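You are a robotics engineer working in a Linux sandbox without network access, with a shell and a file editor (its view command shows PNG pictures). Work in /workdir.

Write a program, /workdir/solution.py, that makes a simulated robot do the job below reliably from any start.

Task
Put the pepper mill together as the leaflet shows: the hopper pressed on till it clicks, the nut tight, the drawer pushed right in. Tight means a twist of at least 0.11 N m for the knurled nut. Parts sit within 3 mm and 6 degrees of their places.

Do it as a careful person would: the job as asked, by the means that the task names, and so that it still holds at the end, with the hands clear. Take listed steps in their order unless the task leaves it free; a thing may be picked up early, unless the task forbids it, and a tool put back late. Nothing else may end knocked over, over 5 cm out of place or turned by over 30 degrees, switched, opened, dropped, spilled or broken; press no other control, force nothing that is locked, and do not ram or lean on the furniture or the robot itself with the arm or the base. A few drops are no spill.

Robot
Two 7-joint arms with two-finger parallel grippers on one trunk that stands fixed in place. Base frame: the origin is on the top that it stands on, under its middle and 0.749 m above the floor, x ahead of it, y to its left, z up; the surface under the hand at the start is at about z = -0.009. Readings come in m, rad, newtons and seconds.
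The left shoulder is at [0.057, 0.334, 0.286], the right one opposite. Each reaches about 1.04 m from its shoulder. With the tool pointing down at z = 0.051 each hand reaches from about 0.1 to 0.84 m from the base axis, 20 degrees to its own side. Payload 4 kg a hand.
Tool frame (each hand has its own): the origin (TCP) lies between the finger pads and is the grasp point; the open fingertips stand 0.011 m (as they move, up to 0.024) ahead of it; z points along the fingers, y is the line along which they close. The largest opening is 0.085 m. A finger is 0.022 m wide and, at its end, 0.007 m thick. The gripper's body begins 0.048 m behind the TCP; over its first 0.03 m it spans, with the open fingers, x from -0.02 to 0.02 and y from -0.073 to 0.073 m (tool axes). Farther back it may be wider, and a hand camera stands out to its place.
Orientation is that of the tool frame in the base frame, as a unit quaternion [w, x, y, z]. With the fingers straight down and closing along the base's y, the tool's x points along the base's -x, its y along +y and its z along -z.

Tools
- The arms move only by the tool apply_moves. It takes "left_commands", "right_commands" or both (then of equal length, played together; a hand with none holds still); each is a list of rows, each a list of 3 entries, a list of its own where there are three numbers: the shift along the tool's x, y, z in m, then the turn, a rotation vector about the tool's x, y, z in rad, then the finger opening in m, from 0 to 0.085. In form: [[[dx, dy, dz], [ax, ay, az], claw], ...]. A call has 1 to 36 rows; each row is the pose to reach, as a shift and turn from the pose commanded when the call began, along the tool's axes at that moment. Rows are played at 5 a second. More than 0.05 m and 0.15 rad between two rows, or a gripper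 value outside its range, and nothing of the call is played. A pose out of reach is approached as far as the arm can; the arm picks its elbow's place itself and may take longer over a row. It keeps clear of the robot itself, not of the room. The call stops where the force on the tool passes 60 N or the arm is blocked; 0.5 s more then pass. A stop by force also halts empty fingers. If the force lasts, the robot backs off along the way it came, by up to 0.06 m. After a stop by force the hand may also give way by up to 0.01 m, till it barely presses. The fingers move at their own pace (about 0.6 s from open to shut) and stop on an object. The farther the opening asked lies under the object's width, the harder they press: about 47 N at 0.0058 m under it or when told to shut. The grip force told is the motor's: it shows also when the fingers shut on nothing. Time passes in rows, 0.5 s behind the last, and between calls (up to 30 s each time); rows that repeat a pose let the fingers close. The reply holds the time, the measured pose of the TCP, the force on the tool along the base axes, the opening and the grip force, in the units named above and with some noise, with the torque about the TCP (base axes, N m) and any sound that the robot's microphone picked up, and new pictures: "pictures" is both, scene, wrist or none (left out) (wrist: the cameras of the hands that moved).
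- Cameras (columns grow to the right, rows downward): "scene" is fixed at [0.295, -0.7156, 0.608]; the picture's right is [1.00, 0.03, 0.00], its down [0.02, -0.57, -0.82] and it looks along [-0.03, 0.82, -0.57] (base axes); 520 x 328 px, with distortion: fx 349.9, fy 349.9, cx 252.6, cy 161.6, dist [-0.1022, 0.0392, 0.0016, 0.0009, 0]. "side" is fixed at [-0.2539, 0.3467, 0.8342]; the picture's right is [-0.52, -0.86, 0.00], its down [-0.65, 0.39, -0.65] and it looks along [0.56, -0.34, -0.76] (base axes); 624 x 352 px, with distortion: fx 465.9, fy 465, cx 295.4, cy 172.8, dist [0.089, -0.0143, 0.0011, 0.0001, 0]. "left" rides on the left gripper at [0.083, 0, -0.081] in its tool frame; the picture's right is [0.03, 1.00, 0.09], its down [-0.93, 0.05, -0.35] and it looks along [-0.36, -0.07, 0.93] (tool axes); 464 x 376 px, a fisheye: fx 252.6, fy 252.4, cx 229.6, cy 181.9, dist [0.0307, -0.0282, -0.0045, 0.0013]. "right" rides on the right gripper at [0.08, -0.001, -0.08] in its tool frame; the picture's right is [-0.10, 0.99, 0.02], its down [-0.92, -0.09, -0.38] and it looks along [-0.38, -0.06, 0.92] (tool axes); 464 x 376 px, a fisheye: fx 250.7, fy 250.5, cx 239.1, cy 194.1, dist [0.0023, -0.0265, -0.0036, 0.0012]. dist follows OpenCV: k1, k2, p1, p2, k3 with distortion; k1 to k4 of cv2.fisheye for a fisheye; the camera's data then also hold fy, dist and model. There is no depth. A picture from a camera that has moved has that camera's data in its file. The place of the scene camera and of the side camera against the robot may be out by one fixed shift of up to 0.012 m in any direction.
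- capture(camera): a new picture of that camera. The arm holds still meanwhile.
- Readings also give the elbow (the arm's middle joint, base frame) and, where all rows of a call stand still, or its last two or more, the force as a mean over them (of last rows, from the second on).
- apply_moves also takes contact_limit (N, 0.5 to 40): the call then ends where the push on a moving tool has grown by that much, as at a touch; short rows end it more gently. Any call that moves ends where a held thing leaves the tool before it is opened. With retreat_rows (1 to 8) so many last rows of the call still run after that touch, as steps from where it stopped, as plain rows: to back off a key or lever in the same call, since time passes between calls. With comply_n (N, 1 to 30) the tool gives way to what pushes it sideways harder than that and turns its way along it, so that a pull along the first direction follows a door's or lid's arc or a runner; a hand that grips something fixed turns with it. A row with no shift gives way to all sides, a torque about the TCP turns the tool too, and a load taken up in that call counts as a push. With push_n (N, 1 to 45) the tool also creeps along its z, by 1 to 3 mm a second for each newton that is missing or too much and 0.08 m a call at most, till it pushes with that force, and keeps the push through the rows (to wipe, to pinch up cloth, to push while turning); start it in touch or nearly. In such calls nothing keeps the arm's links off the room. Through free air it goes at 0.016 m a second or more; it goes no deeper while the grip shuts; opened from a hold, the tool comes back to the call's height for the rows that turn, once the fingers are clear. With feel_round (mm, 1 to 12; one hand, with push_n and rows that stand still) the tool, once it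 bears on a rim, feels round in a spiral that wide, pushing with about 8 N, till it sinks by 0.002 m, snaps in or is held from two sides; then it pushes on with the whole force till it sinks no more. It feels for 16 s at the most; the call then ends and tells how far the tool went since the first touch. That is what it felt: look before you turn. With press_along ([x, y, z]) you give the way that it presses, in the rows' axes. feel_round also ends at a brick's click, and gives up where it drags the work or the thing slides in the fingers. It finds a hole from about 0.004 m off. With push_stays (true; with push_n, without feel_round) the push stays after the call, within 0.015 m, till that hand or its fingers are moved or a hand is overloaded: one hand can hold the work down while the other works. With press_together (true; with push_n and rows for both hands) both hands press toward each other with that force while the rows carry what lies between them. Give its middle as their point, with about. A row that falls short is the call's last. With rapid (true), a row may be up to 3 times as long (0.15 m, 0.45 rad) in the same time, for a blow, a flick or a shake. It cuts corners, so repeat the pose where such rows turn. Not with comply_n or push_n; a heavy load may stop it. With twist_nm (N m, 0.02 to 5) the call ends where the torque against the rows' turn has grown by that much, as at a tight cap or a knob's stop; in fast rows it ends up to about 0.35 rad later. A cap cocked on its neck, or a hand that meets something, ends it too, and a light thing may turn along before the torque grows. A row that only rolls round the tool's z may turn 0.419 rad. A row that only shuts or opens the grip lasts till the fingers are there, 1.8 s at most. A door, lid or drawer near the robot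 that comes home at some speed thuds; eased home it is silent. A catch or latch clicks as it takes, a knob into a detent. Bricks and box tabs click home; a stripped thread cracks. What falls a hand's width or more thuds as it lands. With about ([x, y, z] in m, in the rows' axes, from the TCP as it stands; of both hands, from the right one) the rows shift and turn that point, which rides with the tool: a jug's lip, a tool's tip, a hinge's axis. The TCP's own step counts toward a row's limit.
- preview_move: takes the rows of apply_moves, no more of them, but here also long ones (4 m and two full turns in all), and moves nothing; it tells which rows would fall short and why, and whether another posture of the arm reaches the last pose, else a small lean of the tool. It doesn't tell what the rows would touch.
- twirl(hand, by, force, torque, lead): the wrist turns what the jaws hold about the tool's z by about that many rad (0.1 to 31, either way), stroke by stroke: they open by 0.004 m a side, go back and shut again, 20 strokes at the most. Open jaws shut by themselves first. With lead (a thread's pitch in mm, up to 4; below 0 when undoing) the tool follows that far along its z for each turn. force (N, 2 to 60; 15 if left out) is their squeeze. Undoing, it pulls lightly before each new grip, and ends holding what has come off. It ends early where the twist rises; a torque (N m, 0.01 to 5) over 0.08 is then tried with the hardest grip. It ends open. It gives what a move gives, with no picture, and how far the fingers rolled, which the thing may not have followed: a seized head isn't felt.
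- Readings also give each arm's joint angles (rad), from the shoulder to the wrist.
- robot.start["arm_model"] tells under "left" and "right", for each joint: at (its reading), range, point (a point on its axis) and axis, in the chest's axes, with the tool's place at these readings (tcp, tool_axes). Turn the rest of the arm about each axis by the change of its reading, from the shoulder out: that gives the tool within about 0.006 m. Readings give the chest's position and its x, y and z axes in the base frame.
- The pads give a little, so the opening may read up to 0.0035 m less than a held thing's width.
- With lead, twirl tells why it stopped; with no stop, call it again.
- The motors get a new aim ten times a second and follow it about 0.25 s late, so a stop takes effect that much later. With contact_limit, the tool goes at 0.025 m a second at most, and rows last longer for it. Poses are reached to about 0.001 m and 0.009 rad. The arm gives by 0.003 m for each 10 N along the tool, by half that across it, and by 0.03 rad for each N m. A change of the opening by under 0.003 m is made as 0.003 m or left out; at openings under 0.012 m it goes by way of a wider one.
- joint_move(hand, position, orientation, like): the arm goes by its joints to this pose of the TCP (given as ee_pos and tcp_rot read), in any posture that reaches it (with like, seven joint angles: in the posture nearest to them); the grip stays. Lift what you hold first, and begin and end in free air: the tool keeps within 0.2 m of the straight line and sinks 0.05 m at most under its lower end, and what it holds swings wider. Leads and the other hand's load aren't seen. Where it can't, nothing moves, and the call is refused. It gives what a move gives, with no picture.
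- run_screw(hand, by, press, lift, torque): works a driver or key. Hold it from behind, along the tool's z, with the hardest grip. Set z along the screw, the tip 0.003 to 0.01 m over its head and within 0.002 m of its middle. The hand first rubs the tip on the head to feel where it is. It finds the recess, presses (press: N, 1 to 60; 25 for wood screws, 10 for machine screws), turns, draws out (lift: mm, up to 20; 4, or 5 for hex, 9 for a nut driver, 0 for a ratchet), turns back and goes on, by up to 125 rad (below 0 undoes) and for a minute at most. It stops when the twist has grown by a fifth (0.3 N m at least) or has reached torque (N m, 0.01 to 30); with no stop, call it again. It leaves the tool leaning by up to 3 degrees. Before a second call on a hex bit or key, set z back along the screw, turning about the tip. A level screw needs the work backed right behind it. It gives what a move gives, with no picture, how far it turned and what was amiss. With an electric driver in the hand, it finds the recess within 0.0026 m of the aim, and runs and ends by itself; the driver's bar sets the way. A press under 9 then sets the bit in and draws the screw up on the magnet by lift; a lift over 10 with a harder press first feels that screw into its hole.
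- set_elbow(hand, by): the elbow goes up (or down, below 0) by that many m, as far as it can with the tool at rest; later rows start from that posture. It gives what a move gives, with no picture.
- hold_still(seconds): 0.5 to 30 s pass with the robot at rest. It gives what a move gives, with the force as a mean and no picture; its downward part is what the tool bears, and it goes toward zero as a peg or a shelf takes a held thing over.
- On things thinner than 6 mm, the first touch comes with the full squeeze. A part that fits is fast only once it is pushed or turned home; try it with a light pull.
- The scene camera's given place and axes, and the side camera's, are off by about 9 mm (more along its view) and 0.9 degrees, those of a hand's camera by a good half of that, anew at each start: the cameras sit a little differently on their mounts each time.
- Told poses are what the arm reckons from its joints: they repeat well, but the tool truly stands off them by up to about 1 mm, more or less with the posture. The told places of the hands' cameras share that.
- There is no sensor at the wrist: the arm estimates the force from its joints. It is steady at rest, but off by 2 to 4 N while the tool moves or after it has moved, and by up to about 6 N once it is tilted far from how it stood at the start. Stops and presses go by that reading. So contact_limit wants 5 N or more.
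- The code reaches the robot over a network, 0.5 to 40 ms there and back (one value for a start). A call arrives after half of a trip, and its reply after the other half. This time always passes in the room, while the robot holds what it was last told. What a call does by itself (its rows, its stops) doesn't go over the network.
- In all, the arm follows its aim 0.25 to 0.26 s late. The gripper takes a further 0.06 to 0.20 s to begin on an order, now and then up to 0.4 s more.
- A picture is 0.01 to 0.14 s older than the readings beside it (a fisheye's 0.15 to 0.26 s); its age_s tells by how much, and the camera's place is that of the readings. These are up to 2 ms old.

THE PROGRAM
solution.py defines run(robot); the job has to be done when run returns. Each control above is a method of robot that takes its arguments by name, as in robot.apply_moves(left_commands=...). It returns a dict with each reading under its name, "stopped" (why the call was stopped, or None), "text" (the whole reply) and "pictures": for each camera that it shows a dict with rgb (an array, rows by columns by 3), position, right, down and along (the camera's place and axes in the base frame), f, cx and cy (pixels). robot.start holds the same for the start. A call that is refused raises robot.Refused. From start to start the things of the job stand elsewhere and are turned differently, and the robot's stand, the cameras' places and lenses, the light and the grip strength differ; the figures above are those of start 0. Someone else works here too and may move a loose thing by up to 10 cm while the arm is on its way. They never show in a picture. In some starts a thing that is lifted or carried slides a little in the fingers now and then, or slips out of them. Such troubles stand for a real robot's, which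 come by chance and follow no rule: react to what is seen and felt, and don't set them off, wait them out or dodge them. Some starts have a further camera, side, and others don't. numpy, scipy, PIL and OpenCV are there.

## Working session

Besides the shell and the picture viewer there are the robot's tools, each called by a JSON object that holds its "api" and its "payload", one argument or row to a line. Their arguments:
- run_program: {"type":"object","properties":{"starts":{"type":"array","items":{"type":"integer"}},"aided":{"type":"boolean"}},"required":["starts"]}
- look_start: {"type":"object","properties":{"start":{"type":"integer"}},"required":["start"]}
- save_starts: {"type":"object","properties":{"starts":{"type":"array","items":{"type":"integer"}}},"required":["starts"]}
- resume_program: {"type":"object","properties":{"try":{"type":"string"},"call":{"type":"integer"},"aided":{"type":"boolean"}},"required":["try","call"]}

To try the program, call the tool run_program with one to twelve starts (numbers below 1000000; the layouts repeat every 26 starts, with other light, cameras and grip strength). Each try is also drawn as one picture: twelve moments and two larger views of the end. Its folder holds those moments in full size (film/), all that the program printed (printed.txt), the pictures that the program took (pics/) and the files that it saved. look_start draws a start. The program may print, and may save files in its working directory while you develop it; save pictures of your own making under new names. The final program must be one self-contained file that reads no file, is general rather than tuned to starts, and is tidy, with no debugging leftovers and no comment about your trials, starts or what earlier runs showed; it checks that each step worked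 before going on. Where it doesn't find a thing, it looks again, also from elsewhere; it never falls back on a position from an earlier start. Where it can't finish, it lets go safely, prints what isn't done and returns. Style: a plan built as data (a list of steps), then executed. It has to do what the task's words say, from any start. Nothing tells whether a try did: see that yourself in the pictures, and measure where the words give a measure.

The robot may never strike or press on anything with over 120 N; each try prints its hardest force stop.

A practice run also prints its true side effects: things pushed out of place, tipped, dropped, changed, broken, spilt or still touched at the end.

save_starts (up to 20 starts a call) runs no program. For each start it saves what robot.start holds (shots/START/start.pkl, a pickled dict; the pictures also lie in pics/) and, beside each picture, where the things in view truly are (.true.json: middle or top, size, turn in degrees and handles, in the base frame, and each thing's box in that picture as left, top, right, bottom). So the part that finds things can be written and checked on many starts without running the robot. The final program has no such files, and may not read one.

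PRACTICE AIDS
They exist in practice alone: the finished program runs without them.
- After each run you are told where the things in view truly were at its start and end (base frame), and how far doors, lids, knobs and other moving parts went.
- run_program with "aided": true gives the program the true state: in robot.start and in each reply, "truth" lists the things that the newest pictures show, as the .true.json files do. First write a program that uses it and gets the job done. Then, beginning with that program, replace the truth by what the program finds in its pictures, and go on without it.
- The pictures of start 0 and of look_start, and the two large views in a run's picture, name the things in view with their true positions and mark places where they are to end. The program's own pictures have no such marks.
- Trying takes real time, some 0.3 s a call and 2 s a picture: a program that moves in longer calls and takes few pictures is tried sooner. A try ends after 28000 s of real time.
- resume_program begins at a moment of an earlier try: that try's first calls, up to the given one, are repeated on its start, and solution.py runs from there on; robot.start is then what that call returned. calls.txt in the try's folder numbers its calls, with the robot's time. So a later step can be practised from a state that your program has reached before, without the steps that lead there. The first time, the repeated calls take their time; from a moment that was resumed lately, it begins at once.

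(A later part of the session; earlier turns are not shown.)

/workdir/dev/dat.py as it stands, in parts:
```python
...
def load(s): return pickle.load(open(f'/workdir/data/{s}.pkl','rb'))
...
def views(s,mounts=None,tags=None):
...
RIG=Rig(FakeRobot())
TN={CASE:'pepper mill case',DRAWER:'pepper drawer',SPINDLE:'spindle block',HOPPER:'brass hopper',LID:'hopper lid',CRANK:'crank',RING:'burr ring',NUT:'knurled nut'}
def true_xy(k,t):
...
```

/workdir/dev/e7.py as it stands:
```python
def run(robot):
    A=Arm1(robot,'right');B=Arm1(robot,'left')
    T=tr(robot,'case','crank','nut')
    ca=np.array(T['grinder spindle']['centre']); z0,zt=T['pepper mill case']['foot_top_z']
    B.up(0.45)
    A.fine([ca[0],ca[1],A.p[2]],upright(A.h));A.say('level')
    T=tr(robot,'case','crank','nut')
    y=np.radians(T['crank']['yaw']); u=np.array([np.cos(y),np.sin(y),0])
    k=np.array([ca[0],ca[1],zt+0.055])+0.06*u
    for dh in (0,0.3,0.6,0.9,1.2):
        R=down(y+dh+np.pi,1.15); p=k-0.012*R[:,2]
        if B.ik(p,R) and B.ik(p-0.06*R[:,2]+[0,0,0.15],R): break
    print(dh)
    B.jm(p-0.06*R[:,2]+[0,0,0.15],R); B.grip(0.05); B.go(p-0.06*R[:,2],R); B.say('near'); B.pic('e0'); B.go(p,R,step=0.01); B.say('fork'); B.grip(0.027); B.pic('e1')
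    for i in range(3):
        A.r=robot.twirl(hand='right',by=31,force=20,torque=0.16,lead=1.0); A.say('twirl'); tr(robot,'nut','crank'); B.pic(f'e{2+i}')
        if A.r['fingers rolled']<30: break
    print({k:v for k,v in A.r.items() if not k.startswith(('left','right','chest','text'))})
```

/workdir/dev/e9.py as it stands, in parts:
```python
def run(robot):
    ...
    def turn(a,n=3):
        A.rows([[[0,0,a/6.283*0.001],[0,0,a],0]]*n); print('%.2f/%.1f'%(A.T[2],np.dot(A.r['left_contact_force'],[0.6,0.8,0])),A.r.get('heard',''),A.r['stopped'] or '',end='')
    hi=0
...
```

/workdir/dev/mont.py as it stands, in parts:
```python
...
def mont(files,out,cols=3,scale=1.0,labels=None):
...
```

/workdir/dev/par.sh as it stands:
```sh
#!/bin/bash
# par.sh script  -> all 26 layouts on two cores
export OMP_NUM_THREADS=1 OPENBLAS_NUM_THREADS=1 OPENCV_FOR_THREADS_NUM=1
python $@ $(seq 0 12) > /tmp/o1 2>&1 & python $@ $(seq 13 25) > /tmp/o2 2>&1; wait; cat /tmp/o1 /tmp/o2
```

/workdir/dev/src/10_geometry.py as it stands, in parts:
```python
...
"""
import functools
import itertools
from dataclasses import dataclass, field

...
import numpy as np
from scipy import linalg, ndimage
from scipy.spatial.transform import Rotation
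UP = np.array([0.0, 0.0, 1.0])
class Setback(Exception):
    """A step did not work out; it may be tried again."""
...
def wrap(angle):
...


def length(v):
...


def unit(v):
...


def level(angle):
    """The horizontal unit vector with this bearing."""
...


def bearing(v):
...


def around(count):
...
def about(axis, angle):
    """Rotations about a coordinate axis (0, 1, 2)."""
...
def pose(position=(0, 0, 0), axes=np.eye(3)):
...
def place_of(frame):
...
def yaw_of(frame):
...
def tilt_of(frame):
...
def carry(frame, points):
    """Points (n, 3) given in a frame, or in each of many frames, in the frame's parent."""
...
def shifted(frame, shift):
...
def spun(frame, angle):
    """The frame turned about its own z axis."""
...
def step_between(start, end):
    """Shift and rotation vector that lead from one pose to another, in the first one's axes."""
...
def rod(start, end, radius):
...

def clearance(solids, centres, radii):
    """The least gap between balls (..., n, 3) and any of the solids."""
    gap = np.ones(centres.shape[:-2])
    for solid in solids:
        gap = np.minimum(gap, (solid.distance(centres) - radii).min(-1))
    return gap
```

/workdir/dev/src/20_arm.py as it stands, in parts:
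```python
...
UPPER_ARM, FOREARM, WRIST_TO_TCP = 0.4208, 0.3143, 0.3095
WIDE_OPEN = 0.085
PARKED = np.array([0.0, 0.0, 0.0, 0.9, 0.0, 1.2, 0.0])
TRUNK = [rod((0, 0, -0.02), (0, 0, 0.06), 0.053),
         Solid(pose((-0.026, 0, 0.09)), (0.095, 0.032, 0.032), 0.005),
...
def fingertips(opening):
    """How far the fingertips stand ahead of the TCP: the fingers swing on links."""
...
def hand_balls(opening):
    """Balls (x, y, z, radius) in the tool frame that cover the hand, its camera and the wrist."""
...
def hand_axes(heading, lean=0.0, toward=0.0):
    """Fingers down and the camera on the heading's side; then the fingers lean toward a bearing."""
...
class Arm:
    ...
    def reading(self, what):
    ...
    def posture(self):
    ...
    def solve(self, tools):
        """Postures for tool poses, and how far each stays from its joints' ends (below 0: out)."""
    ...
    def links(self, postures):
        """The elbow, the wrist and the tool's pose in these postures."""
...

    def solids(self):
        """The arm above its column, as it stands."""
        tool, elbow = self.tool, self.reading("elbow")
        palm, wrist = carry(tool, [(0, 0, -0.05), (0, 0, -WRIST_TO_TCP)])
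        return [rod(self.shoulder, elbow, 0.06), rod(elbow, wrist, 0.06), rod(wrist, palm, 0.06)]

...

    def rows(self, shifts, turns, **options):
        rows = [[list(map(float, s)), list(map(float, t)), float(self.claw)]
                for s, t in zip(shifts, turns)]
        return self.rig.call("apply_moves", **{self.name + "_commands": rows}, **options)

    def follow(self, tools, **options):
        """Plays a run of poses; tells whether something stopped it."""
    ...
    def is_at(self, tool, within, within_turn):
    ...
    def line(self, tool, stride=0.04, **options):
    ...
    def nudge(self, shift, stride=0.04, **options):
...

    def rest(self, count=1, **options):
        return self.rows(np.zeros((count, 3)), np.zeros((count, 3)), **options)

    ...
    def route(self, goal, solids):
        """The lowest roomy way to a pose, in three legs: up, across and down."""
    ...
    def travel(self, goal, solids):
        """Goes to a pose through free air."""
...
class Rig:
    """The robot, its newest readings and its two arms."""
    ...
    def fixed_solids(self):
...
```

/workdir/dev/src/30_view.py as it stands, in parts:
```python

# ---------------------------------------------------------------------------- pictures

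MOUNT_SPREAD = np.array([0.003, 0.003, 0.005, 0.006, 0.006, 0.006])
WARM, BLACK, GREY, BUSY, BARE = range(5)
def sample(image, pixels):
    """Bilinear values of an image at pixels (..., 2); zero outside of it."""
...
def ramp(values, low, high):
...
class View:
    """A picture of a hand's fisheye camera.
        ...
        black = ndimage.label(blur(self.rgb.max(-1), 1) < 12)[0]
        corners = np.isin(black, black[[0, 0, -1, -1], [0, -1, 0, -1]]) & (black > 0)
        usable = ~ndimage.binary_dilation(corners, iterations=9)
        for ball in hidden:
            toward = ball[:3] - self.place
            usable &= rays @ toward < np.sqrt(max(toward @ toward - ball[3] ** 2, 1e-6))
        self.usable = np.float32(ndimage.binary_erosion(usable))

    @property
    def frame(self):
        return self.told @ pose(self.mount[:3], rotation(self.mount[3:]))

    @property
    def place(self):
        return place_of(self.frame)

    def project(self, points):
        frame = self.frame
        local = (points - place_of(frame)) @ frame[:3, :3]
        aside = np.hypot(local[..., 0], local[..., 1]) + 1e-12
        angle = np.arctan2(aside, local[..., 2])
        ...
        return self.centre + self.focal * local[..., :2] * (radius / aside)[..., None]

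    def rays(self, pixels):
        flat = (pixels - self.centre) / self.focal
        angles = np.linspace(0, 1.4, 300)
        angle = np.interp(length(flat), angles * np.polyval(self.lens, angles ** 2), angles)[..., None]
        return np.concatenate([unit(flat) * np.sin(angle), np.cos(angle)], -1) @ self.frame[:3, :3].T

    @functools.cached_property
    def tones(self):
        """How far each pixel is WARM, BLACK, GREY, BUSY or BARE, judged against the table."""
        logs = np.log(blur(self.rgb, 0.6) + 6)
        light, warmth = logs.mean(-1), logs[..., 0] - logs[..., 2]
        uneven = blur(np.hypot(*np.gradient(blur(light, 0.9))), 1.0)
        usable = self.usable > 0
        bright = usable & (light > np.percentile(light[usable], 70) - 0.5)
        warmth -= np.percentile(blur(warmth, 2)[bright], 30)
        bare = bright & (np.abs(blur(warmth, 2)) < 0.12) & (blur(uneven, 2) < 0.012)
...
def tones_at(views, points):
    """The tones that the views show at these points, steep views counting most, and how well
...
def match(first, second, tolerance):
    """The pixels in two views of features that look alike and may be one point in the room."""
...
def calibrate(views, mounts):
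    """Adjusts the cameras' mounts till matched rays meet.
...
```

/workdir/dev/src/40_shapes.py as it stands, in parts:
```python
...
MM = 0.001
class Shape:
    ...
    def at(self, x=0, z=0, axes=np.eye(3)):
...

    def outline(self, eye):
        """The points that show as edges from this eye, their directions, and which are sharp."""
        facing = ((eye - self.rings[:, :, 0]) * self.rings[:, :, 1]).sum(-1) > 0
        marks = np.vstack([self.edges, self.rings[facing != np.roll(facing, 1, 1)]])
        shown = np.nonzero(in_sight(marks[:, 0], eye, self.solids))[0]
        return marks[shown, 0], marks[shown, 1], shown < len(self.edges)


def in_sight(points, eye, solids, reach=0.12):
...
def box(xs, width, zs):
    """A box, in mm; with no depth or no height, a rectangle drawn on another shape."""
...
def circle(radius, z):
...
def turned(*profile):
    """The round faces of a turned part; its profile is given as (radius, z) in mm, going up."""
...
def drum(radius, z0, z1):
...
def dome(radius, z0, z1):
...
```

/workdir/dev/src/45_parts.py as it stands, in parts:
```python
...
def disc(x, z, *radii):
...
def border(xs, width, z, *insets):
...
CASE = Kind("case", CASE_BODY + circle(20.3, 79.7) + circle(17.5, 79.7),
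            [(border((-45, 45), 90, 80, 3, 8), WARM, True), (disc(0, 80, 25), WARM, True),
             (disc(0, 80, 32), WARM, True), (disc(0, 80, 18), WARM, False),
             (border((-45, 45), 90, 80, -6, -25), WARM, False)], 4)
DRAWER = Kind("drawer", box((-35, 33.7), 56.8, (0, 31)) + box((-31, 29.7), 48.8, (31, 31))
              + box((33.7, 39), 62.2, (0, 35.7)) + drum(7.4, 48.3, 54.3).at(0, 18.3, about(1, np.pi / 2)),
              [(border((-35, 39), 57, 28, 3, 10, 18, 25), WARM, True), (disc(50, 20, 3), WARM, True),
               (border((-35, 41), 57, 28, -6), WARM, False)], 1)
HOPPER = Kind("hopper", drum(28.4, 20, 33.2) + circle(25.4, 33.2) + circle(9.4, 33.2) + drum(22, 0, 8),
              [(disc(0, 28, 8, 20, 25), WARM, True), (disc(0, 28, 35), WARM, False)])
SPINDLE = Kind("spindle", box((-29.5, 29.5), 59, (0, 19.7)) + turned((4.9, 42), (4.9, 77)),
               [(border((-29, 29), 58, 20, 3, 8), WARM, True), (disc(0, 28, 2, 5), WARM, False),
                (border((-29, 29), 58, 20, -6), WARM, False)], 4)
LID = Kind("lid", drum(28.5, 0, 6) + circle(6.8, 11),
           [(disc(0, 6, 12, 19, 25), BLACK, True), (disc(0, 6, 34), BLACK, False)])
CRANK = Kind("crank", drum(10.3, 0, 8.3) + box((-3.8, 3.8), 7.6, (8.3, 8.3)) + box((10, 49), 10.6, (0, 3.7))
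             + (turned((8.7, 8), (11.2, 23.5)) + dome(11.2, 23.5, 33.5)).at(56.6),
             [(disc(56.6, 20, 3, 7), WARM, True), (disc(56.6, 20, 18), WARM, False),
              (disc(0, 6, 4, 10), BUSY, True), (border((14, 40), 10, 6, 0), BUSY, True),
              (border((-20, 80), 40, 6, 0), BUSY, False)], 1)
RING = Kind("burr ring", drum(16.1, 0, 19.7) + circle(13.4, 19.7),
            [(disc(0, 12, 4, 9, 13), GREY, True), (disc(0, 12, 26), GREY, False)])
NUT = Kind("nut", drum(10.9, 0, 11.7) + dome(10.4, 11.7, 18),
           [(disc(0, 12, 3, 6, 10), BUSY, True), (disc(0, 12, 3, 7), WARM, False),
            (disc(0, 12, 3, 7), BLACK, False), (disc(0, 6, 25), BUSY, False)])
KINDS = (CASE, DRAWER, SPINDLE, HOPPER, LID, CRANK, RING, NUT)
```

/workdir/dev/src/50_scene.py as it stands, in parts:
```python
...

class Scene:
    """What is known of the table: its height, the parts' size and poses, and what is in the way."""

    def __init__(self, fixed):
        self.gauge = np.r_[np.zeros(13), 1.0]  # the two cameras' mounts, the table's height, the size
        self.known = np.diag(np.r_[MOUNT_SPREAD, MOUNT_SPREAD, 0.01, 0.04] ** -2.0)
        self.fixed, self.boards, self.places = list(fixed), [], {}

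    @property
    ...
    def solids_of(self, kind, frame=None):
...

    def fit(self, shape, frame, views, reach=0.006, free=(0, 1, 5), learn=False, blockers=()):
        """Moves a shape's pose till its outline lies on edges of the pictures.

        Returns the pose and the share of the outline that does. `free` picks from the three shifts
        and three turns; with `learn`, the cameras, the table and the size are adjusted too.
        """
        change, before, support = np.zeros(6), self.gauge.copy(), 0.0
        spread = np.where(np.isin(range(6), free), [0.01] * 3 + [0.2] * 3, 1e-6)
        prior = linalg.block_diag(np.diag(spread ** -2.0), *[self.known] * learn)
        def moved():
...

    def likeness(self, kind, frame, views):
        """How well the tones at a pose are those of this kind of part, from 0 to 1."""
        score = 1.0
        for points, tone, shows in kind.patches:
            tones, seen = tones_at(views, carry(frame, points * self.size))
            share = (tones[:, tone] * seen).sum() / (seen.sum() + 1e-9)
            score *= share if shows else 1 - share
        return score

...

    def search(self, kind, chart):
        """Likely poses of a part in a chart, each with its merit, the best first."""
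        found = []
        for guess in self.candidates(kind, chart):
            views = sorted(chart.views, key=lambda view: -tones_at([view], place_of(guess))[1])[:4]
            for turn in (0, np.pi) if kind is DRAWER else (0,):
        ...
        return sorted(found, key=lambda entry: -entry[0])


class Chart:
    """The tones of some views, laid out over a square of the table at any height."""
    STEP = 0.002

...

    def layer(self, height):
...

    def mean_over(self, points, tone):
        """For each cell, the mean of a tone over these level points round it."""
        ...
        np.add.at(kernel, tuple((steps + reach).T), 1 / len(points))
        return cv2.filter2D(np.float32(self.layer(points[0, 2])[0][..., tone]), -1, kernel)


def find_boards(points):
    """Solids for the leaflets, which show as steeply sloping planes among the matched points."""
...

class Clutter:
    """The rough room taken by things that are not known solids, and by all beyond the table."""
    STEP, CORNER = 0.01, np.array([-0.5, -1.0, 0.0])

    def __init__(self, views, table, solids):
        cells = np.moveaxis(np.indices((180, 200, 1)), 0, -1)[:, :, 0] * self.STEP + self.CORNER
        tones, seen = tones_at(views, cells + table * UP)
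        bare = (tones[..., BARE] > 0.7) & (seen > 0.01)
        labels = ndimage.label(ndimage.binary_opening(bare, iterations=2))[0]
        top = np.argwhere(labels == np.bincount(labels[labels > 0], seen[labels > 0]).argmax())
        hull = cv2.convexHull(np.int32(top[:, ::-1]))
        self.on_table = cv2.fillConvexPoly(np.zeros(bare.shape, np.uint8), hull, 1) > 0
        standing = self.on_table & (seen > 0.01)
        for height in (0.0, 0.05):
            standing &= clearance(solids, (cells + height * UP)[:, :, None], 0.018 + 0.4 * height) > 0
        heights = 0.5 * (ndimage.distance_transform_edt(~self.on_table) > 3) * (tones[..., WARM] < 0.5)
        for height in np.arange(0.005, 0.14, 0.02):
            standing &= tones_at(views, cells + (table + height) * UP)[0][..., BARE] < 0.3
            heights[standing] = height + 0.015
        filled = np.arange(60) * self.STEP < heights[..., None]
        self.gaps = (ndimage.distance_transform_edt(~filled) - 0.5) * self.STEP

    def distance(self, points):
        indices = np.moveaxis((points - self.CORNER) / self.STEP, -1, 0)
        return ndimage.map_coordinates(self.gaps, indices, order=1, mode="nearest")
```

View /tmp/m.png

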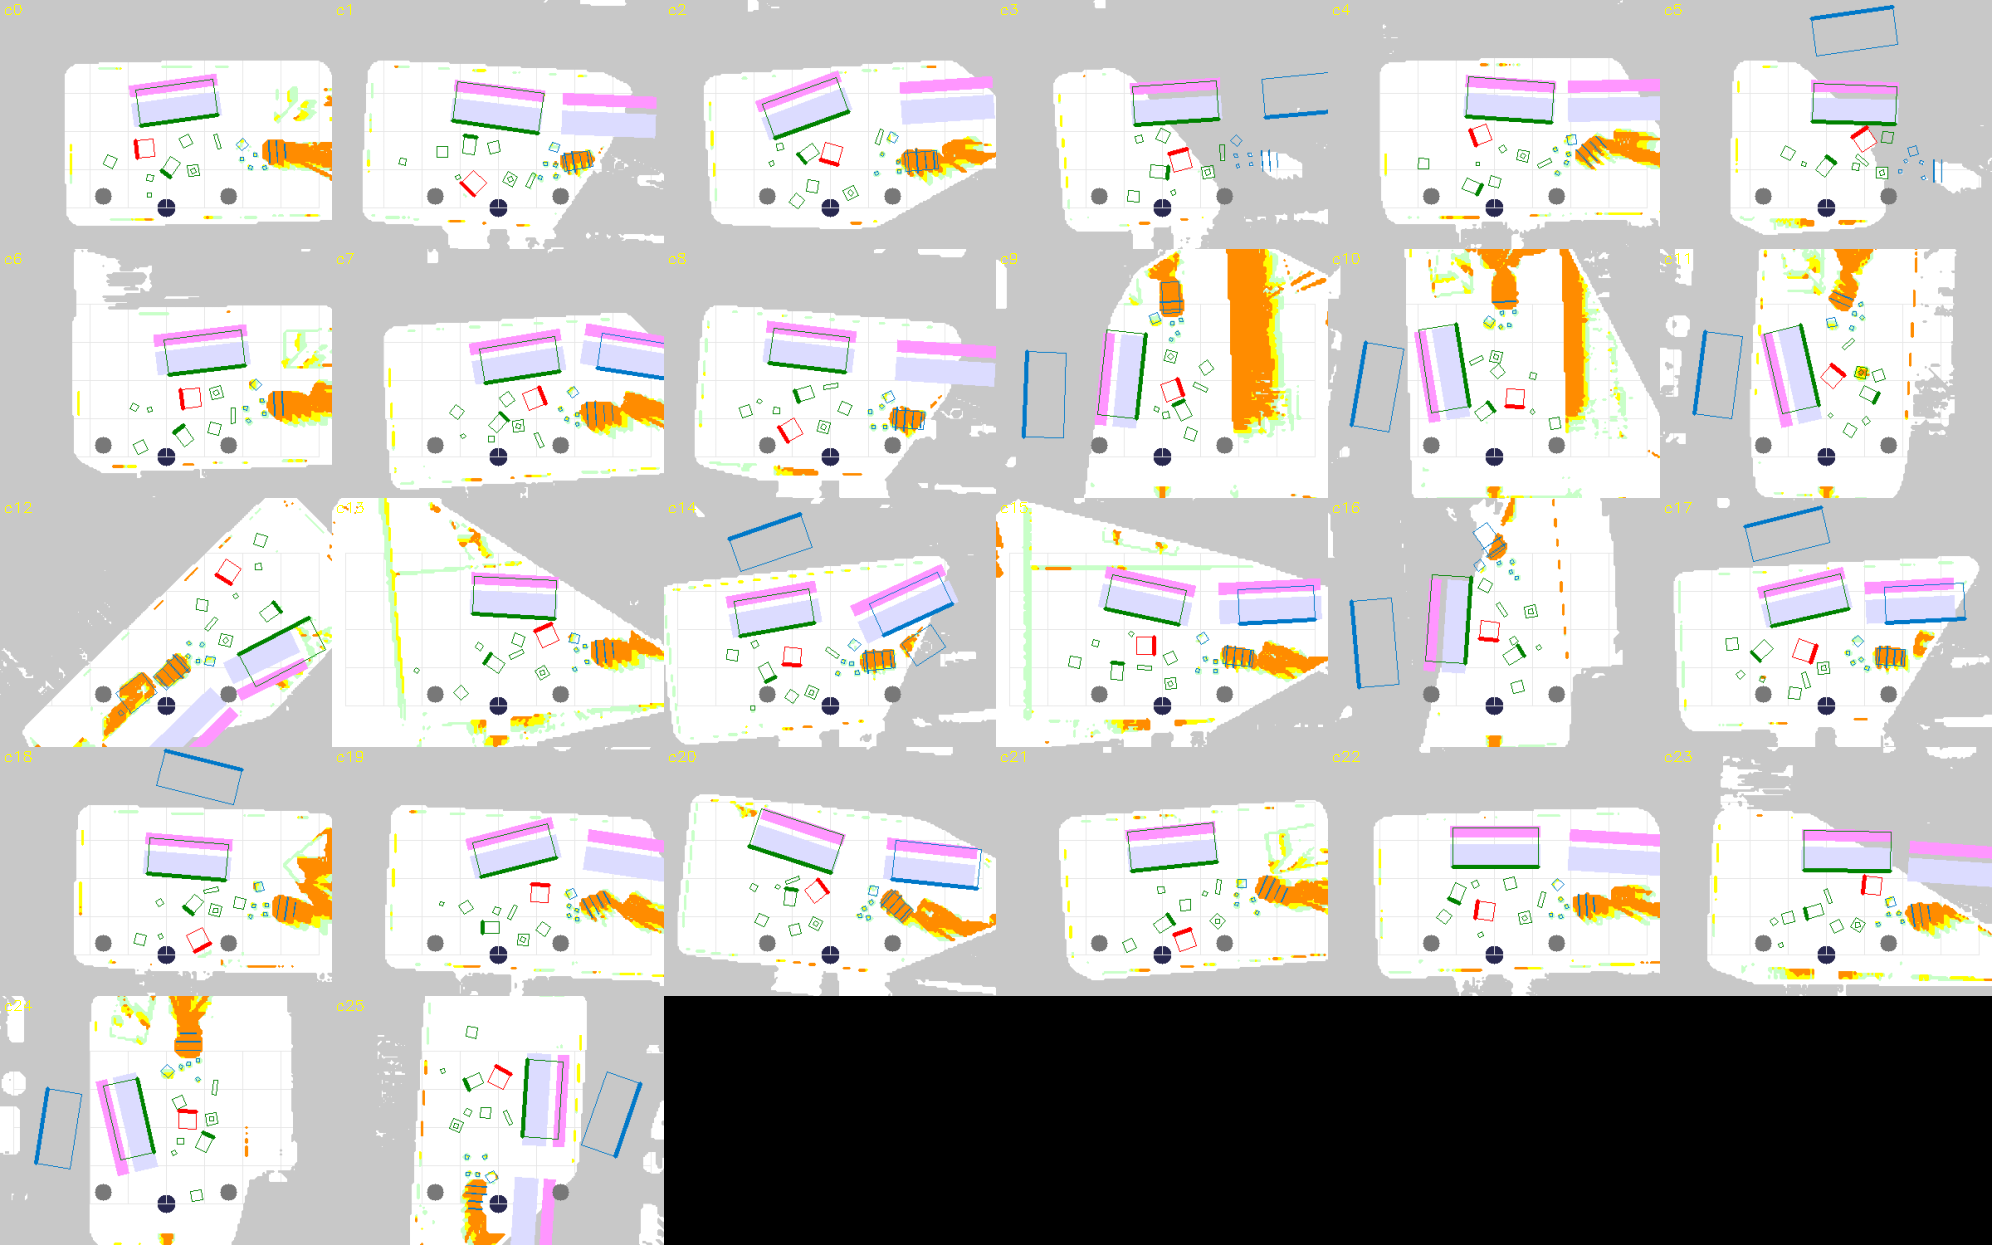

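```bash
cd /workdir && python - <<'E'
s=open('dev/src/45_parts.py').read()
s=s.replace('''[(border((-29, 29), 58, 20, 3, 8), WARM, True), (disc(0, 28, 2, 5), WARM, False),
''','''[(border((-29, 29), 58, 20, 3, 8), WARM, True),
                ((35 * level(around(4) + np.pi / 4) + 20 * UP) * MM, WARM, True),
''')
s=s.replace("KINDS = (CASE, DRAWER, SPINDLE, HOPPER, LID, CRANK, RING, NUT)","KINDS = (LID, CASE, DRAWER, SPINDLE, HOPPER, CRANK, RING, NUT)")
open('dev/src/45_parts.py','w').write(s)
s=open('dev/src/50_scene.py').read()
a=s.index("class Clutter")
s=s[:a]+'''class Clutter:
    """The rough room taken by things that are not known solids, and by whatever may stand well
    outside the stretch of table that the known things span."""
    STEP, CORNER = 0.01, np.array([-0.5, -1.0, 0.0])

    def __init__(self, views, table, solids):
        feet = np.array([place_of(solid.frame)[:2] for solid in solids if solid.frame[2, 3] < 0.2])
        self.sides = spatial.ConvexHull(feet, qhull_options="QJ").equations
        cells = np.moveaxis(np.indices((180, 200, 1)), 0, -1)[:, :, 0] * self.STEP + self.CORNER
        heights = 0.4 * (self.outside(cells) > 0.2)
        standing = (heights == 0) & (tones_at(views, cells)[1] > 0.01)
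        for height in (0.0, 0.05):
            standing &= clearance(solids, (cells + height * UP)[:, :, None], 0.018 + 0.4 * height) > 0
        for height in np.arange(0.005, 0.14, 0.02):
            standing &= tones_at(views, cells + (table + height) * UP)[0][..., BARE] < 0.3
            heights[standing] = height + 0.015
        filled = np.arange(60) * self.STEP < heights[..., None]
        self.gaps = (ndimage.distance_transform_edt(~filled) - 0.5) * self.STEP
        self.gaps -= 0.2 * self.STEP * ndimage.distance_transform_edt(filled)

    def outside(self, points):
        return (points[..., :2] @ self.sides[:, :2].T + self.sides[:, 2]).max(-1)

    def distance(self, points):
        indices = np.moveaxis((points - self.CORNER) / self.STEP, -1, 0)
        return ndimage.map_coordinates(self.gaps, indices, order=1, mode="nearest")
'''
a=s.index("    def likeness");b=s.index("    def search")
s=s[:a]+'''    def vacant(self, kind, points):
        """Which points lie clear of all known things but this one."""
        return clearance(self.solids(kind), points[..., None, :], 0.007) > 0

    def likeness(self, kind, frame, views):
        """How well the tones at a pose are those of this kind of part, from 0 to 1."""
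        score = 1.0
        for points, tone, shows in kind.patches:
            points = carry(frame, points * self.size)
            tones, seen = tones_at(views, points)
            share = tones[:, tone] * seen / (seen.sum() + 1e-9)
            score *= share.sum() if shows else 1 - share[self.vacant(kind, points)].sum()
        return score

    def candidates(self, kind, chart, count=5):
        """The upright poses at which a chart's tones are most like those of this kind of part."""
        vacant = self.vacant(kind, chart.cells + 0.004 * UP)
        best, best_yaw = np.zeros(vacant.shape), np.zeros(vacant.shape)
        for yaw in np.arange(0, 2 * np.pi / kind.sides, 0.16) if kind.sides else [0.0]:
            score = 1.0
            for points, tone, shows in kind.patches:
                share = chart.mean_over(points @ about(2, yaw).T * self.size, tone, vacant)
                score = score * (share if shows else 1 - share)
            best_yaw[score > best] = yaw
            best = np.maximum(best, score)
        peaks = (best == ndimage.maximum_filter(best, 11)) & (best > 0.05)
        peaks &= vacant & (chart.layer(0)[1] > 0.1)
        if CASE in self.places:
            peaks &= length(chart.cells - place_of(self.places[CASE])) < 0.85
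        return pose(chart.cells[peaks], about(2, best_yaw[peaks]))[np.argsort(-best[peaks])[:count]]

'''+s[b:]
s=s.replace('''    def fit(self''','''    def solids(self, *but):
        return self.fixed + self.boards + [solid for kind in self.places if kind not in but
                                           for solid in self.solids_of(kind)]

    def fit(self''')
s=s.replace("def mean_over(self, points, tone):","def mean_over(self, points, tone, mask):").replace("[0][..., tone]), -1, kernel)","[0][..., tone] * mask), -1, kernel)")
open('dev/src/50_scene.py','w').write(s)
s=open('dev/src/10_geometry.py').read()
s=s.replace("import linalg, ndimage","import linalg, ndimage, spatial")
a=s.index("def clearance")
s=s[:a]+'''def clearance(solids, centres, radii):
    """The least gap between balls (..., n, 3) and any of the solids, up to 0.05 m."""
    points = centres.reshape(-1, 3)
    gaps, squares = np.ones(len(points)), (points * points).sum(1)
    for solid in solids:
        middle, reach = place_of(solid.frame), length(solid.half) + np.max(radii) + 0.05
        near = np.nonzero(squares - points @ (2 * middle) < reach ** 2 - middle @ middle)[0]
        if len(near):
            gaps[near] = np.minimum(gaps[near], solid.distance(points[near]))
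    return (gaps.reshape(centres.shape[:-1]) - radii).min(-1).clip(None, 0.05)
'''
open('dev/src/10_geometry.py','w').write(s)
s=open('dev/src/50_scene.py').read()
s=s.replace('''0.01, np.array([-0.5, -1.0, 0.0])
''','''0.01, np.array([-0.5, -1.0, 0.0])
    frame, half = pose(), (2, 2, 2)
''')
open('dev/src/50_scene.py','w').write(s)
E
dev/par.sh dev/t6.py | awk '{print $1,$9,$11,$13,$14,$15,$16,$17,$18,$19,$20}' | column -c 200
cat > dev/t7.py <<'E'
from dat import *
ims=[]
for s in (1,8,12,24,25):
    S=Scene(RIG.fixed_solids());A,m,T=views(s,S.gauge[:12]);g,S.known,pl=pickle.load(open(f'/tmp/g{s}.pkl','rb'));S.gauge[:]=g
    F=pl['case'];y=true_xy(CASE,T[TN[CASE]])[1];F=spun(F,np.round(wrap(y-yaw_of(F))/(np.pi/2))*np.pi/2)
    for tag in('survey',TN[CASE]):
      V=[v for v in A if v.tag==tag];F,_=S.fit(CASE.shape,F,V,learn=True)
      for q in around(4):
        G=spun(F,q);Y,Z=np.meshgrid(np.arange(-50,50,0.5),np.arange(85,-5,-0.5));P=carry(G,np.stack([39+0*Y,Y,Z],-1).reshape(-1,3)*MM*S.size).reshape(*Y.shape,3)
        c=P[110,100];v=max(V,key=lambda v:sample(v.usable,v.project(c))*(unit(v.place-c)@G[:3,0])/length(v.place-c))
        ims.append(sample(v.rgb[:,:,::-1].copy(),v.project(P)))
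mont(ims,'/tmp/m.png',8,labels=['']*99)
E
python dev/t7.py
```

```text
bash: column: command not found
```

View /tmp/m.png

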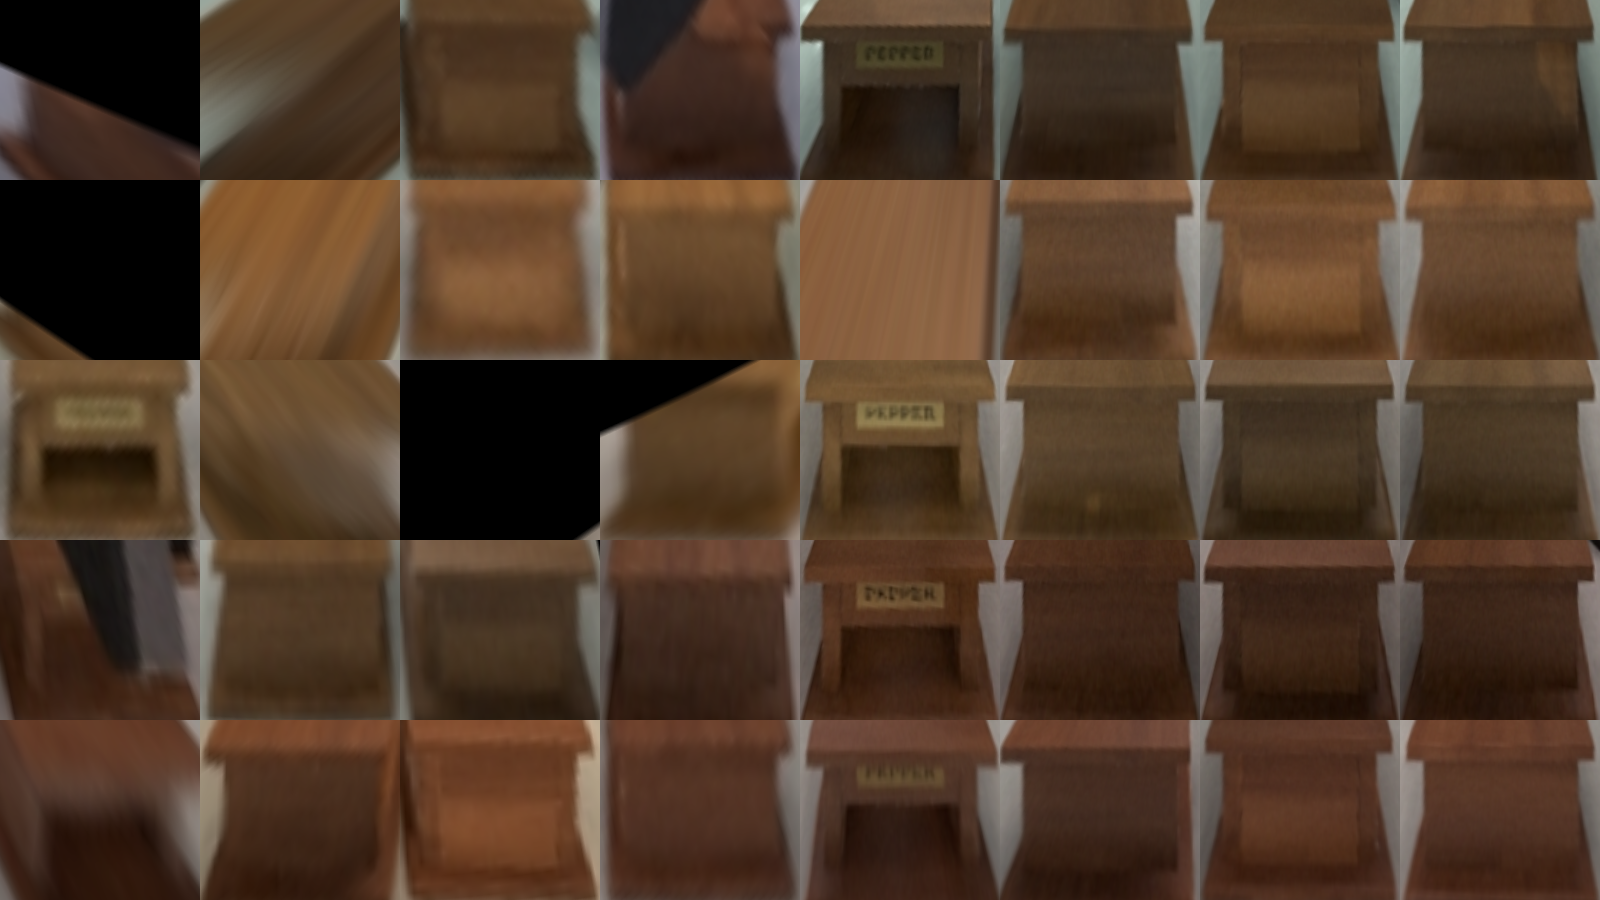

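```bash
cd /workdir && cat /tmp/o1 /tmp/o2 | cut -d' ' -f1,8-11,14-20 | paste - - ; python - <<'E'
s=open('dev/src/50_scene.py').read()
s=s.replace('''

class Chart:''','''
    def lintel_shade(self, frame, views):
        """How much darker a case's face is under the drawer's lintel than over it; None if unseen."""
        spots = [(39, y, z) for z in (45.5, 47.5, 36, 38.5) for y in range(-21, 22, 3)]
        spots, shades = carry(frame, np.array(spots) * MM * self.size), []
        for view in views:
            pixels, toward = view.project(spots), view.place - spots.mean(0)
            if (unit(toward) @ frame[:3, 0] > 0.33 and sample(view.usable, pixels).min() > 0.99
                    and in_sight(spots, view.place, self.solids(CASE), 0.3).all()):
                over, under = sample(view.rgb.mean(-1), pixels).reshape(2, -1).mean(1) + 2
                shades.append(np.log(over / under))
        return np.median(shades) if shades else None


class Chart:''')
open('dev/src/50_scene.py','w').write(s)
E
cat > dev/t7.py <<'E'
from dat import *
for s in map(int,sys.argv[1:]):
    S=Scene(RIG.fixed_solids());A,m,T=views(s,S.gauge[:12],[TN[CASE]]);g,S.known,pl=pickle.load(open(f'/tmp/g{s}.pkl','rb'));S.gauge[:]=g
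    F=pl['case'];y=true_xy(CASE,T[TN[CASE]])[1];F=spun(F,np.round(wrap(y-yaw_of(F))/(np.pi/2))*np.pi/2)
    F,sup=S.fit(CASE.shape,F,A,learn=True)
    one=np.array([S.fit(CASE.shape,F,[v])[0][:2,3]-F[:2,3] for v in A])
    print(s,[None if (x:=S.lintel_shade(spun(F,q),A)) is None else round(float(x),2) for q in around(4)],f'{sup:.2f} one {length(one).max()*1000:.2f} z{(S.table-T[TN[CASE]]["foot_top_z"][0])*1000:.1f}')
E
dev/par.sh dev/t7.py | paste - -
```

```text
0 spi 45/6 hop 40/7 bur 44/9 nut 34/8 20s	1 spi 52/8 hop 48/11 0.26 -0.35] bur 50/17 nut 0/9![ 0.23
2 spi 43/9 hop 38/13 bur 49/7 nut 49/7 20s	3 spi 42/7 hop 41/7 bur 45/11 nut 37/6 19s
4 spi 33/8 hop 42/8 bur 11/8![ 0.4  -0.65] nut 50/7	5 spi 37/5 hop 34/6 bur 25/9 nut 37/9 18s
6 spi 41/4 hop 40/6 bur 46/12 nut 0/10![ 0.15 -0.09] 19s	7 spi 54/5 hop 45/6 bur 38/10 nut 28/10 19s
8 spi 49/7 hop 43/5 bur 47/6 nut 44/9 19s	9 spi 40/6 hop 42/10 bur 42/10 nut 45/14 19s
10 spi 46/6 hop 38/6 bur 41/10 nut 49/11 19s	11 spi 47/5 hop 43/6 bur 50/9 nut 47/9 20s
12 spi 33/10 hop 36/19 bur 49/9 nut 44/10 20s	13 spi 21/6 hop 38/7 bur 46/7 nut 41/11 21s
14 spi 41/15 hop 38/6 bur 49/11 nut 0/10![0.13 0.3 ] 19s	15 spi 35/13 hop 38/9 bur 43/10 nut 25/10 19s
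16 spi 38/11 hop 36/13 bur 43/12 nut 37/8 19s	17 spi 38/5 hop 44/12 bur 52/10 nut 32/7 19s
18 spi 41/6 hop 40/6 bur 40/10 nut 41/11 19s	19 spi 21/8 hop 40/5 bur 40/10 nut 40/8 18s
20 spi 47/11 hop 40/10 bur 49/10 nut 44/8 19s	21 spi 35/6 hop 37/5 bur 42/10 nut 53/6 19s
22 spi 54/7 hop 41/16 bur 43/10 nut 46/10 19s	23 spi 42/6 hop 37/5 bur 46/9 nut 38/10 20s
24 spi 52/6 hop 40/10 bur 44/8 nut 51/8 19s	25 spi 46/5 hop 37/7 bur 47/8 nut 32/11 20s
0 [0.69, 0.03, -0.16, 0.04] 0.50 one 1.04 z6.5	1 [0.61, 0.05, -0.15, 0.06] 0.57 one 0.82 z-1.3
2 [0.58, 0.03, -0.16, 0.06] 0.63 one 0.22 z1.1	3 [0.59, 0.07, -0.12, 0.03] 0.59 one 0.49 z2.2
4 [0.7, 0.05, -0.13, 0.06] 0.62 one 0.36 z3.8	5 [0.74, 0.08, -0.14, 0.03] 0.60 one 0.26 z-0.6
6 [0.65, 0.05, -0.14, 0.05] 0.57 one 0.62 z1.2	7 [0.44, 0.06, -0.12, 0.04] 0.63 one 0.29 z-0.1
8 [None, 0.05, -0.15, 0.06] 0.48 one 1.77 z-0.0	9 [0.78, 0.05, -0.12, 0.07] 0.61 one 0.22 z1.1
10 [0.76, 0.08, -0.13, 0.05] 0.57 one 0.76 z1.5	11 [0.62, 0.04, -0.11, 0.06] 0.60 one 0.41 z0.9
12 [0.68, 0.06, -0.1, 0.04] 0.62 one 0.53 z1.8	13 [0.58, 0.09, -0.13, 0.06] 0.64 one 0.19 z1.3
14 [0.67, 0.04, -0.16, 0.07] 0.62 one 0.44 z3.2	15 [0.6, 0.05, -0.11, 0.08] 0.63 one 0.26 z3.3
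16 [0.59, 0.06, -0.15, 0.05] 0.62 one 0.29 z4.5	17 [0.66, 0.05, -0.13, 0.08] 0.60 one 0.27 z-0.2
18 [0.82, 0.08, -0.13, 0.06] 0.56 one 0.76 z-0.5	19 [0.55, 0.07, -0.11, 0.04] 0.52 one 0.99 z1.9
20 [0.46, 0.06, -0.13, 0.03] 0.66 one 0.27 z2.5	21 [0.82, None, None, 0.03] 0.49 one 0.61 z3.6
22 [0.75, 0.05, -0.13, 0.07] 0.56 one 0.62 z3.6	23 [0.56, 0.04, -0.14, 0.06] 0.58 one 0.60 z5.1
24 [0.58, 0.07, -0.13, 0.05] 0.63 one 0.22 z5.6	25 [0.65, 0.06, -0.07, 0.05] 0.50 one 2.40 z-0.2
```

```bash
cd /workdir && python - <<'E'
s=open('dev/src/10_geometry.py').read()
s=s.replace("import functools","import copy\nimport functools").replace("dataclass, field","dataclass")
open('dev/src/10_geometry.py','w').write(s)

s=open('dev/src/30_view.py').read()
s=s.replace('''    @functools.cached_property
    def tones''','''    def without(self, points):
        """This view with the patch left out that a thing with these corners covers."""
        rest = copy.copy(self)
        hull = cv2.convexHull(np.int32(self.project(points).round()))
        rest.usable = cv2.polylines(cv2.fillConvexPoly(self.usable.copy(), hull, 0), [hull], True, 0, 3)
        return rest

    @functools.cached_property
    def tones''')
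open('dev/src/30_view.py','w').write(s)

s=open('dev/src/40_shapes.py').read()
s=s.replace('''    def outline''','''    @property
    def points(self):
        return np.vstack([self.edges[:, 0], self.rings[:, ::10, 0].reshape(-1, 3)])

    def outline''')
open('dev/src/40_shapes.py','w').write(s)

s=open('dev/src/20_arm.py').read()
s=s.replace('''    def rest(self''','''    def creep(self, tool, stride=0.002, limit=7):
        """Goes slowly toward a pose; tells whether it touched something on the way."""
        return self.line(tool, stride, contact_limit=limit)

    def home_in(self, tool, back=UP):
        """Comes up to a pose in shorter and shorter steps, each of which takes out the last one's error."""
        for gap in (0.008, 0.004, 0.002, 0.0):
            if self.creep(shifted(tool, gap * back), 0.005, 9):
                raise Setback(f"the {self.name} hand touched something too early")

    def rest(self''')
open('dev/src/20_arm.py','w').write(s)
E
cat > dev/src/45_parts.py <<'E'


# ---------------------------------------------------------------------------- the parts

def disc(x, z, *radii):
    return np.vstack([radius * level(around(6 + 2 * radius)) + (x, 0, z) for radius in radii]) * MM


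def border(xs, width, z, *insets):
    return np.vstack([box((xs[0] + d, xs[1] - d), width - 2 * d, (z, z)).points for d in insets])


@dataclass
class Grip:
    """A way to hold a part, in mm: the width held, and where the fingertips are on the part."""
    width: float
    z: float
    x: float = 0.0
    headings: tuple = tuple(around(24))
    copies: int = 1  # how often the grip repeats round the part
    spare: float = 16.0  # how much wider the fingers open

    def holds(self, size, lean):
        """The tool's poses in the part's frame; the hand leans about its closing line."""
        headings = np.array(self.headings)
        tips = (np.array([self.x, 0, self.z]) * MM * size + 0.011 * abs(np.sin(lean)) * UP
                + np.clip(0.03 * lean, -0.008, 0.008) * level(headings))
        holds = pose(tips, hand_axes(headings, lean, headings))
        holds = holds @ pose(-fingertips(self.width * MM * size) * UP)
        return np.concatenate([spun(pose(), turn) @ holds for turn in around(self.copies)])


@dataclass(eq=False)
class Kind:
    """A part at its usual size, in mm: z is 0 at its foot, and x points to its front or its knob."""
    name: str
    shape: Shape
    patches: list  # (level points, a tone, whether it shows there)
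    sides: int = 0  # how often its looks repeat in a turn; 0 if it is round
    grips: tuple = ()  # the first is the one to mount it with
    entry: float = 0.0  # its foot's height in the mill where it first has to fit,
    seat: float = 0.0  # and where it is home


FORE_AND_AFT, SIDEWAYS = (0, np.pi), (np.pi / 2, -np.pi / 2)
MILL = Kind(
    "mill",
    box((-46.2, 46.2), 92.4, (0, 10.3)) + box((-39, 39), 78, (10.3, 72.7)) + box((-45, 45), 90, (72.7, 80)),
    [(border((-45, 45), 90, 80, 3, 8), WARM, True), (border((-45, 45), 90, 80, -6, -25), WARM, False)],
    sides=4)
CASE = Kind(
    "case", MILL.shape + circle(20.3, 79.7) + circle(17.5, 79.7),
    MILL.patches + [(disc(0, 80, 25), WARM, True), (disc(0, 80, 32), WARM, True), (disc(0, 80, 18), WARM, False)],
    sides=4, grips=[Grip(32, 72, 29, SIDEWAYS, copies=4)])
BLOCK = Kind(
    "spindle block", box((-29.5, 29.5), 59, (0, 19.7)) + turned((4.9, 42), (4.9, 77)),
    [(border((-29, 29), 58, 20, 3, 8), WARM, True), (border((-29, 29), 58, 20, -6), WARM, False),
     ((35 * level(around(4) + np.pi / 4) + 20 * UP) * MM, WARM, True)],
    sides=4)
SPINDLE = Kind(
    "spindle", turned((4, 0), (4, 15)) + turned((11.5, 15), (6, 34)) + turned((4.9, 34), (4.9, 75))
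    + box((-3.5, 3.5), 7, (75, 84)) + turned((3, 84), (3, 95)) + circle(3, 95), [],
    grips=[Grip(10, 56)], entry=72, seat=49)
RING = Kind(
    "burr ring", drum(16.1, 0, 19.7) + circle(13.4, 19.7),
    [(disc(0, 12, 4, 9, 13), GREY, True), (disc(0, 12, 26), GREY, False)],
    grips=[Grip(32.5, 11.5)], entry=80, seat=70)
HOPPER = Kind(
    "hopper", drum(28.4, 20, 33.2) + circle(25.4, 33.2) + circle(9.4, 33.2) + drum(22, 0, 8),
    [(disc(0, 28, 8, 20, 25), WARM, True), (disc(0, 28, 35), WARM, False)],
    grips=[Grip(57, 11)], entry=112, seat=80)
LID = Kind(
    "lid", drum(28.5, 0, 6) + circle(6.8, 11),
    [(disc(0, 6, 12, 19, 25), BLACK, True), (disc(0, 6, 34), BLACK, False)],
    grips=[Grip(57, 1)], entry=134, seat=113)
CRANK = Kind(
    "crank", drum(10.3, 0, 8.3) + box((-3.8, 3.8), 7.6, (8.3, 8.3)) + box((10, 49), 10.6, (0, 3.7))
    + (turned((8.7, 8), (11.2, 23.5)) + dome(11.2, 23.5, 33.5)).at(56.6),
    [(disc(56.6, 20, 3, 7), WARM, True), (disc(56.6, 20, 18), WARM, False), (disc(0, 6, 4, 10), BUSY, True),
     (border((14, 40), 10, 6, 0), BUSY, True), (border((-20, 80), 40, 6, 0), BUSY, False)],
    sides=1, grips=[Grip(20.5, 1, 0, FORE_AND_AFT), Grip(22, 13, 56.6)], entry=144, seat=124)
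NUT = Kind(
    "nut", drum(10.9, 0, 11.7) + dome(10.4, 11.7, 18),
    [(disc(0, 12, 3, 6, 10), BUSY, True), (disc(0, 12, 3, 7), WARM, False),
     (disc(0, 12, 3, 7), BLACK, False), (disc(0, 6, 25), BUSY, False)],
    grips=[Grip(21.5, 2.5)], entry=144, seat=139)
DRAWER = Kind(
    "drawer", box((-35, 33.7), 56.8, (0, 31)) + box((-31, 29.7), 48.8, (31, 31))
    + box((33.7, 39), 62.2, (0, 35.7)) + drum(7.4, 48.3, 54.3).at(0, 18.3, about(1, np.pi / 2)),
    [(border((-35, 39), 57, 28, 3, 10, 18, 25), WARM, True), (disc(50, 20, 3), WARM, True),
     (border((-35, 41), 57, 28, -6), WARM, False)],
    sides=1, grips=[Grip(62.5, 12, 34, FORE_AND_AFT), Grip(57, 12, 0, FORE_AND_AFT),
                    Grip(4, 18, -33, SIDEWAYS)], seat=10)
ON_THE_TABLE = (LID, CASE, DRAWER, BLOCK, HOPPER, CRANK, RING, NUT)
E
python - <<'E'
s=open('/workdir/dev/src/50_scene.py').read()
a=s.index("class Scene:");b=s.index("    def fit(")
s=s[:a]+'''GAUGE_SPREAD = np.r_[MOUNT_SPREAD, MOUNT_SPREAD, 0.01, 0.04]
SURE = 0.19  # the least merit of a part that is found anew


class Scene:
    """What is known of the table: its height, the parts' size and poses, and what is in the way."""

    def __init__(self, fixed):
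        self.gauge = np.r_[np.zeros(13), 1.0]  # the two cameras' mounts, the table's height, the size
        self.known = np.diag(GAUGE_SPREAD ** -2.0)
        self.fixed, self.boards, self.clutter = list(fixed), [], None
        self.places = {}  # the poses of the things on the table
        self.mounted = {}  # the poses of the parts in the mill, in the case's frame

    @property
    def table(self):
        return self.gauge[12]

    @property
    def size(self):
        return self.gauge[13]

    def solids_of(self, kind):
        frames = {kind: self.places[kind]}
        if kind is CASE:
            frames.update({part: self.places[CASE] @ seat for part, seat in self.mounted.items()})
        return [solid.moved(frame, self.size) for part, frame in frames.items() for solid in part.shape.solids]

    def solids(self, *but):
        return self.fixed + self.boards + [solid for kind in self.places if kind not in but
                                           for solid in self.solids_of(kind)]

    def points_of(self, kind, frame=None):
        return carry(self.places[kind] if frame is None else frame, kind.shape.points * self.size)

    def in_mill(self, x=0.0, z=0.0, turn=0.0):
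        """A pose given in the case's frame, in mm at the usual size."""
        return spun(self.places[CASE] @ pose(np.array([x, 0, z]) * MM * self.size), turn)

    def study(self, views):
        """Works out the cameras' mounts and all that stands on the table from views over it."""
        self.known, self.places = np.diag(GAUGE_SPREAD ** -2.0), {}
        self.known[:12, :12], points = calibrate(views, self.gauge[:12])
        self.boards, chart = find_boards(points), None
        for kind in ON_THE_TABLE:
            chart = chart or self.chart(kind, views, (0.45, 0, 0), 0.72)
            if self.search(kind, chart) and kind in (LID, CASE):
                self.places[kind] = self.fit(kind.shape, self.places[kind], views, 0.01, learn=True)[0]
                chart = None
        self.clutter = Clutter(views, self.table, self.solids())

    def set_table(self, height):
        """Takes in the table's height as it was felt, which also fixes the cameras' depth."""
        weight = np.eye(14)[12] / 0.0004 ** 2
        self.known += np.diag(weight)
        self.gauge += np.linalg.solve(self.known, weight * (height - self.table))
        for frame in self.places.values():
            frame[2, 3] = self.table

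'''+s[b:]
a=s.index("    def search(");b=s.index("    def lintel_shade")
s=s[:a]+'''    def chart(self, kind, views, middle, half):
        if kind is not CASE and CASE in self.places:
            views = [view.without(self.points_of(CASE)) for view in views]
        return Chart(views, (middle[0], middle[1], self.table), half)

    def looks_of(self, kind):
        return MILL if kind is CASE and HOPPER in self.mounted else kind

    def measure(self, kind, guess, views, learn=False):
        """A part's pose near a guess, and the merit of that match."""
        blockers = self.solids_of(CASE)[3:] if kind is CASE and self.mounted else ()
        frame, support = self.fit(self.looks_of(kind).shape, guess, views, learn=learn, blockers=blockers)
        return frame, support * self.likeness(kind, frame, views)

    def search(self, kind, chart):
        """Looks for a part all over a chart and notes its pose; tells whether it is there."""
        found = []
        for guess in self.candidates(kind, chart):
            views = sorted(chart.views, key=lambda view: -tones_at([view], place_of(guess))[1])[:4]
            found += [self.measure(kind, spun(guess, turn), views) for turn in around(1 + (kind is DRAWER))]
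        frame, merit = max(found, key=lambda entry: entry[1], default=(None, 0))
        note("search", kind.name, sorted((round(m, 2) for _, m in found), reverse=True)[:3])  # DEBUG
        if merit < SURE:
            return False
        if kind.sides == 4 and kind in self.places:
            turn = yaw_of(self.places[kind]) - yaw_of(frame)
            frame = spun(frame, turn - wrap(4 * turn) / 4)
        self.places[kind] = frame
        return True

    def track(self, kind, views):
        """Brings a part's pose up to date, also if it has been moved; tells whether it is seen."""
        frame, merit = self.measure(kind, self.places[kind], views)
        note("track", kind.name, len(views), round(merit, 2), (frame - self.places[kind])[:2, 3] * 1000)  # DEBUG
        if merit > SURE:
            self.places[kind] = frame
            return True
        if self.search(kind, self.chart(kind, views, place_of(frame), 0.17)):
            return True
        if merit > 0.1:
            self.places[kind] = frame
        return merit > 0.1

'''+s[b:]
s=s.replace("for points, tone, shows in kind.patches","for points, tone, shows in self.looks_of(kind).patches")
s=s.replace('''    def distance(self, points):
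        indices''','''    def spots(self, table, step, beyond):
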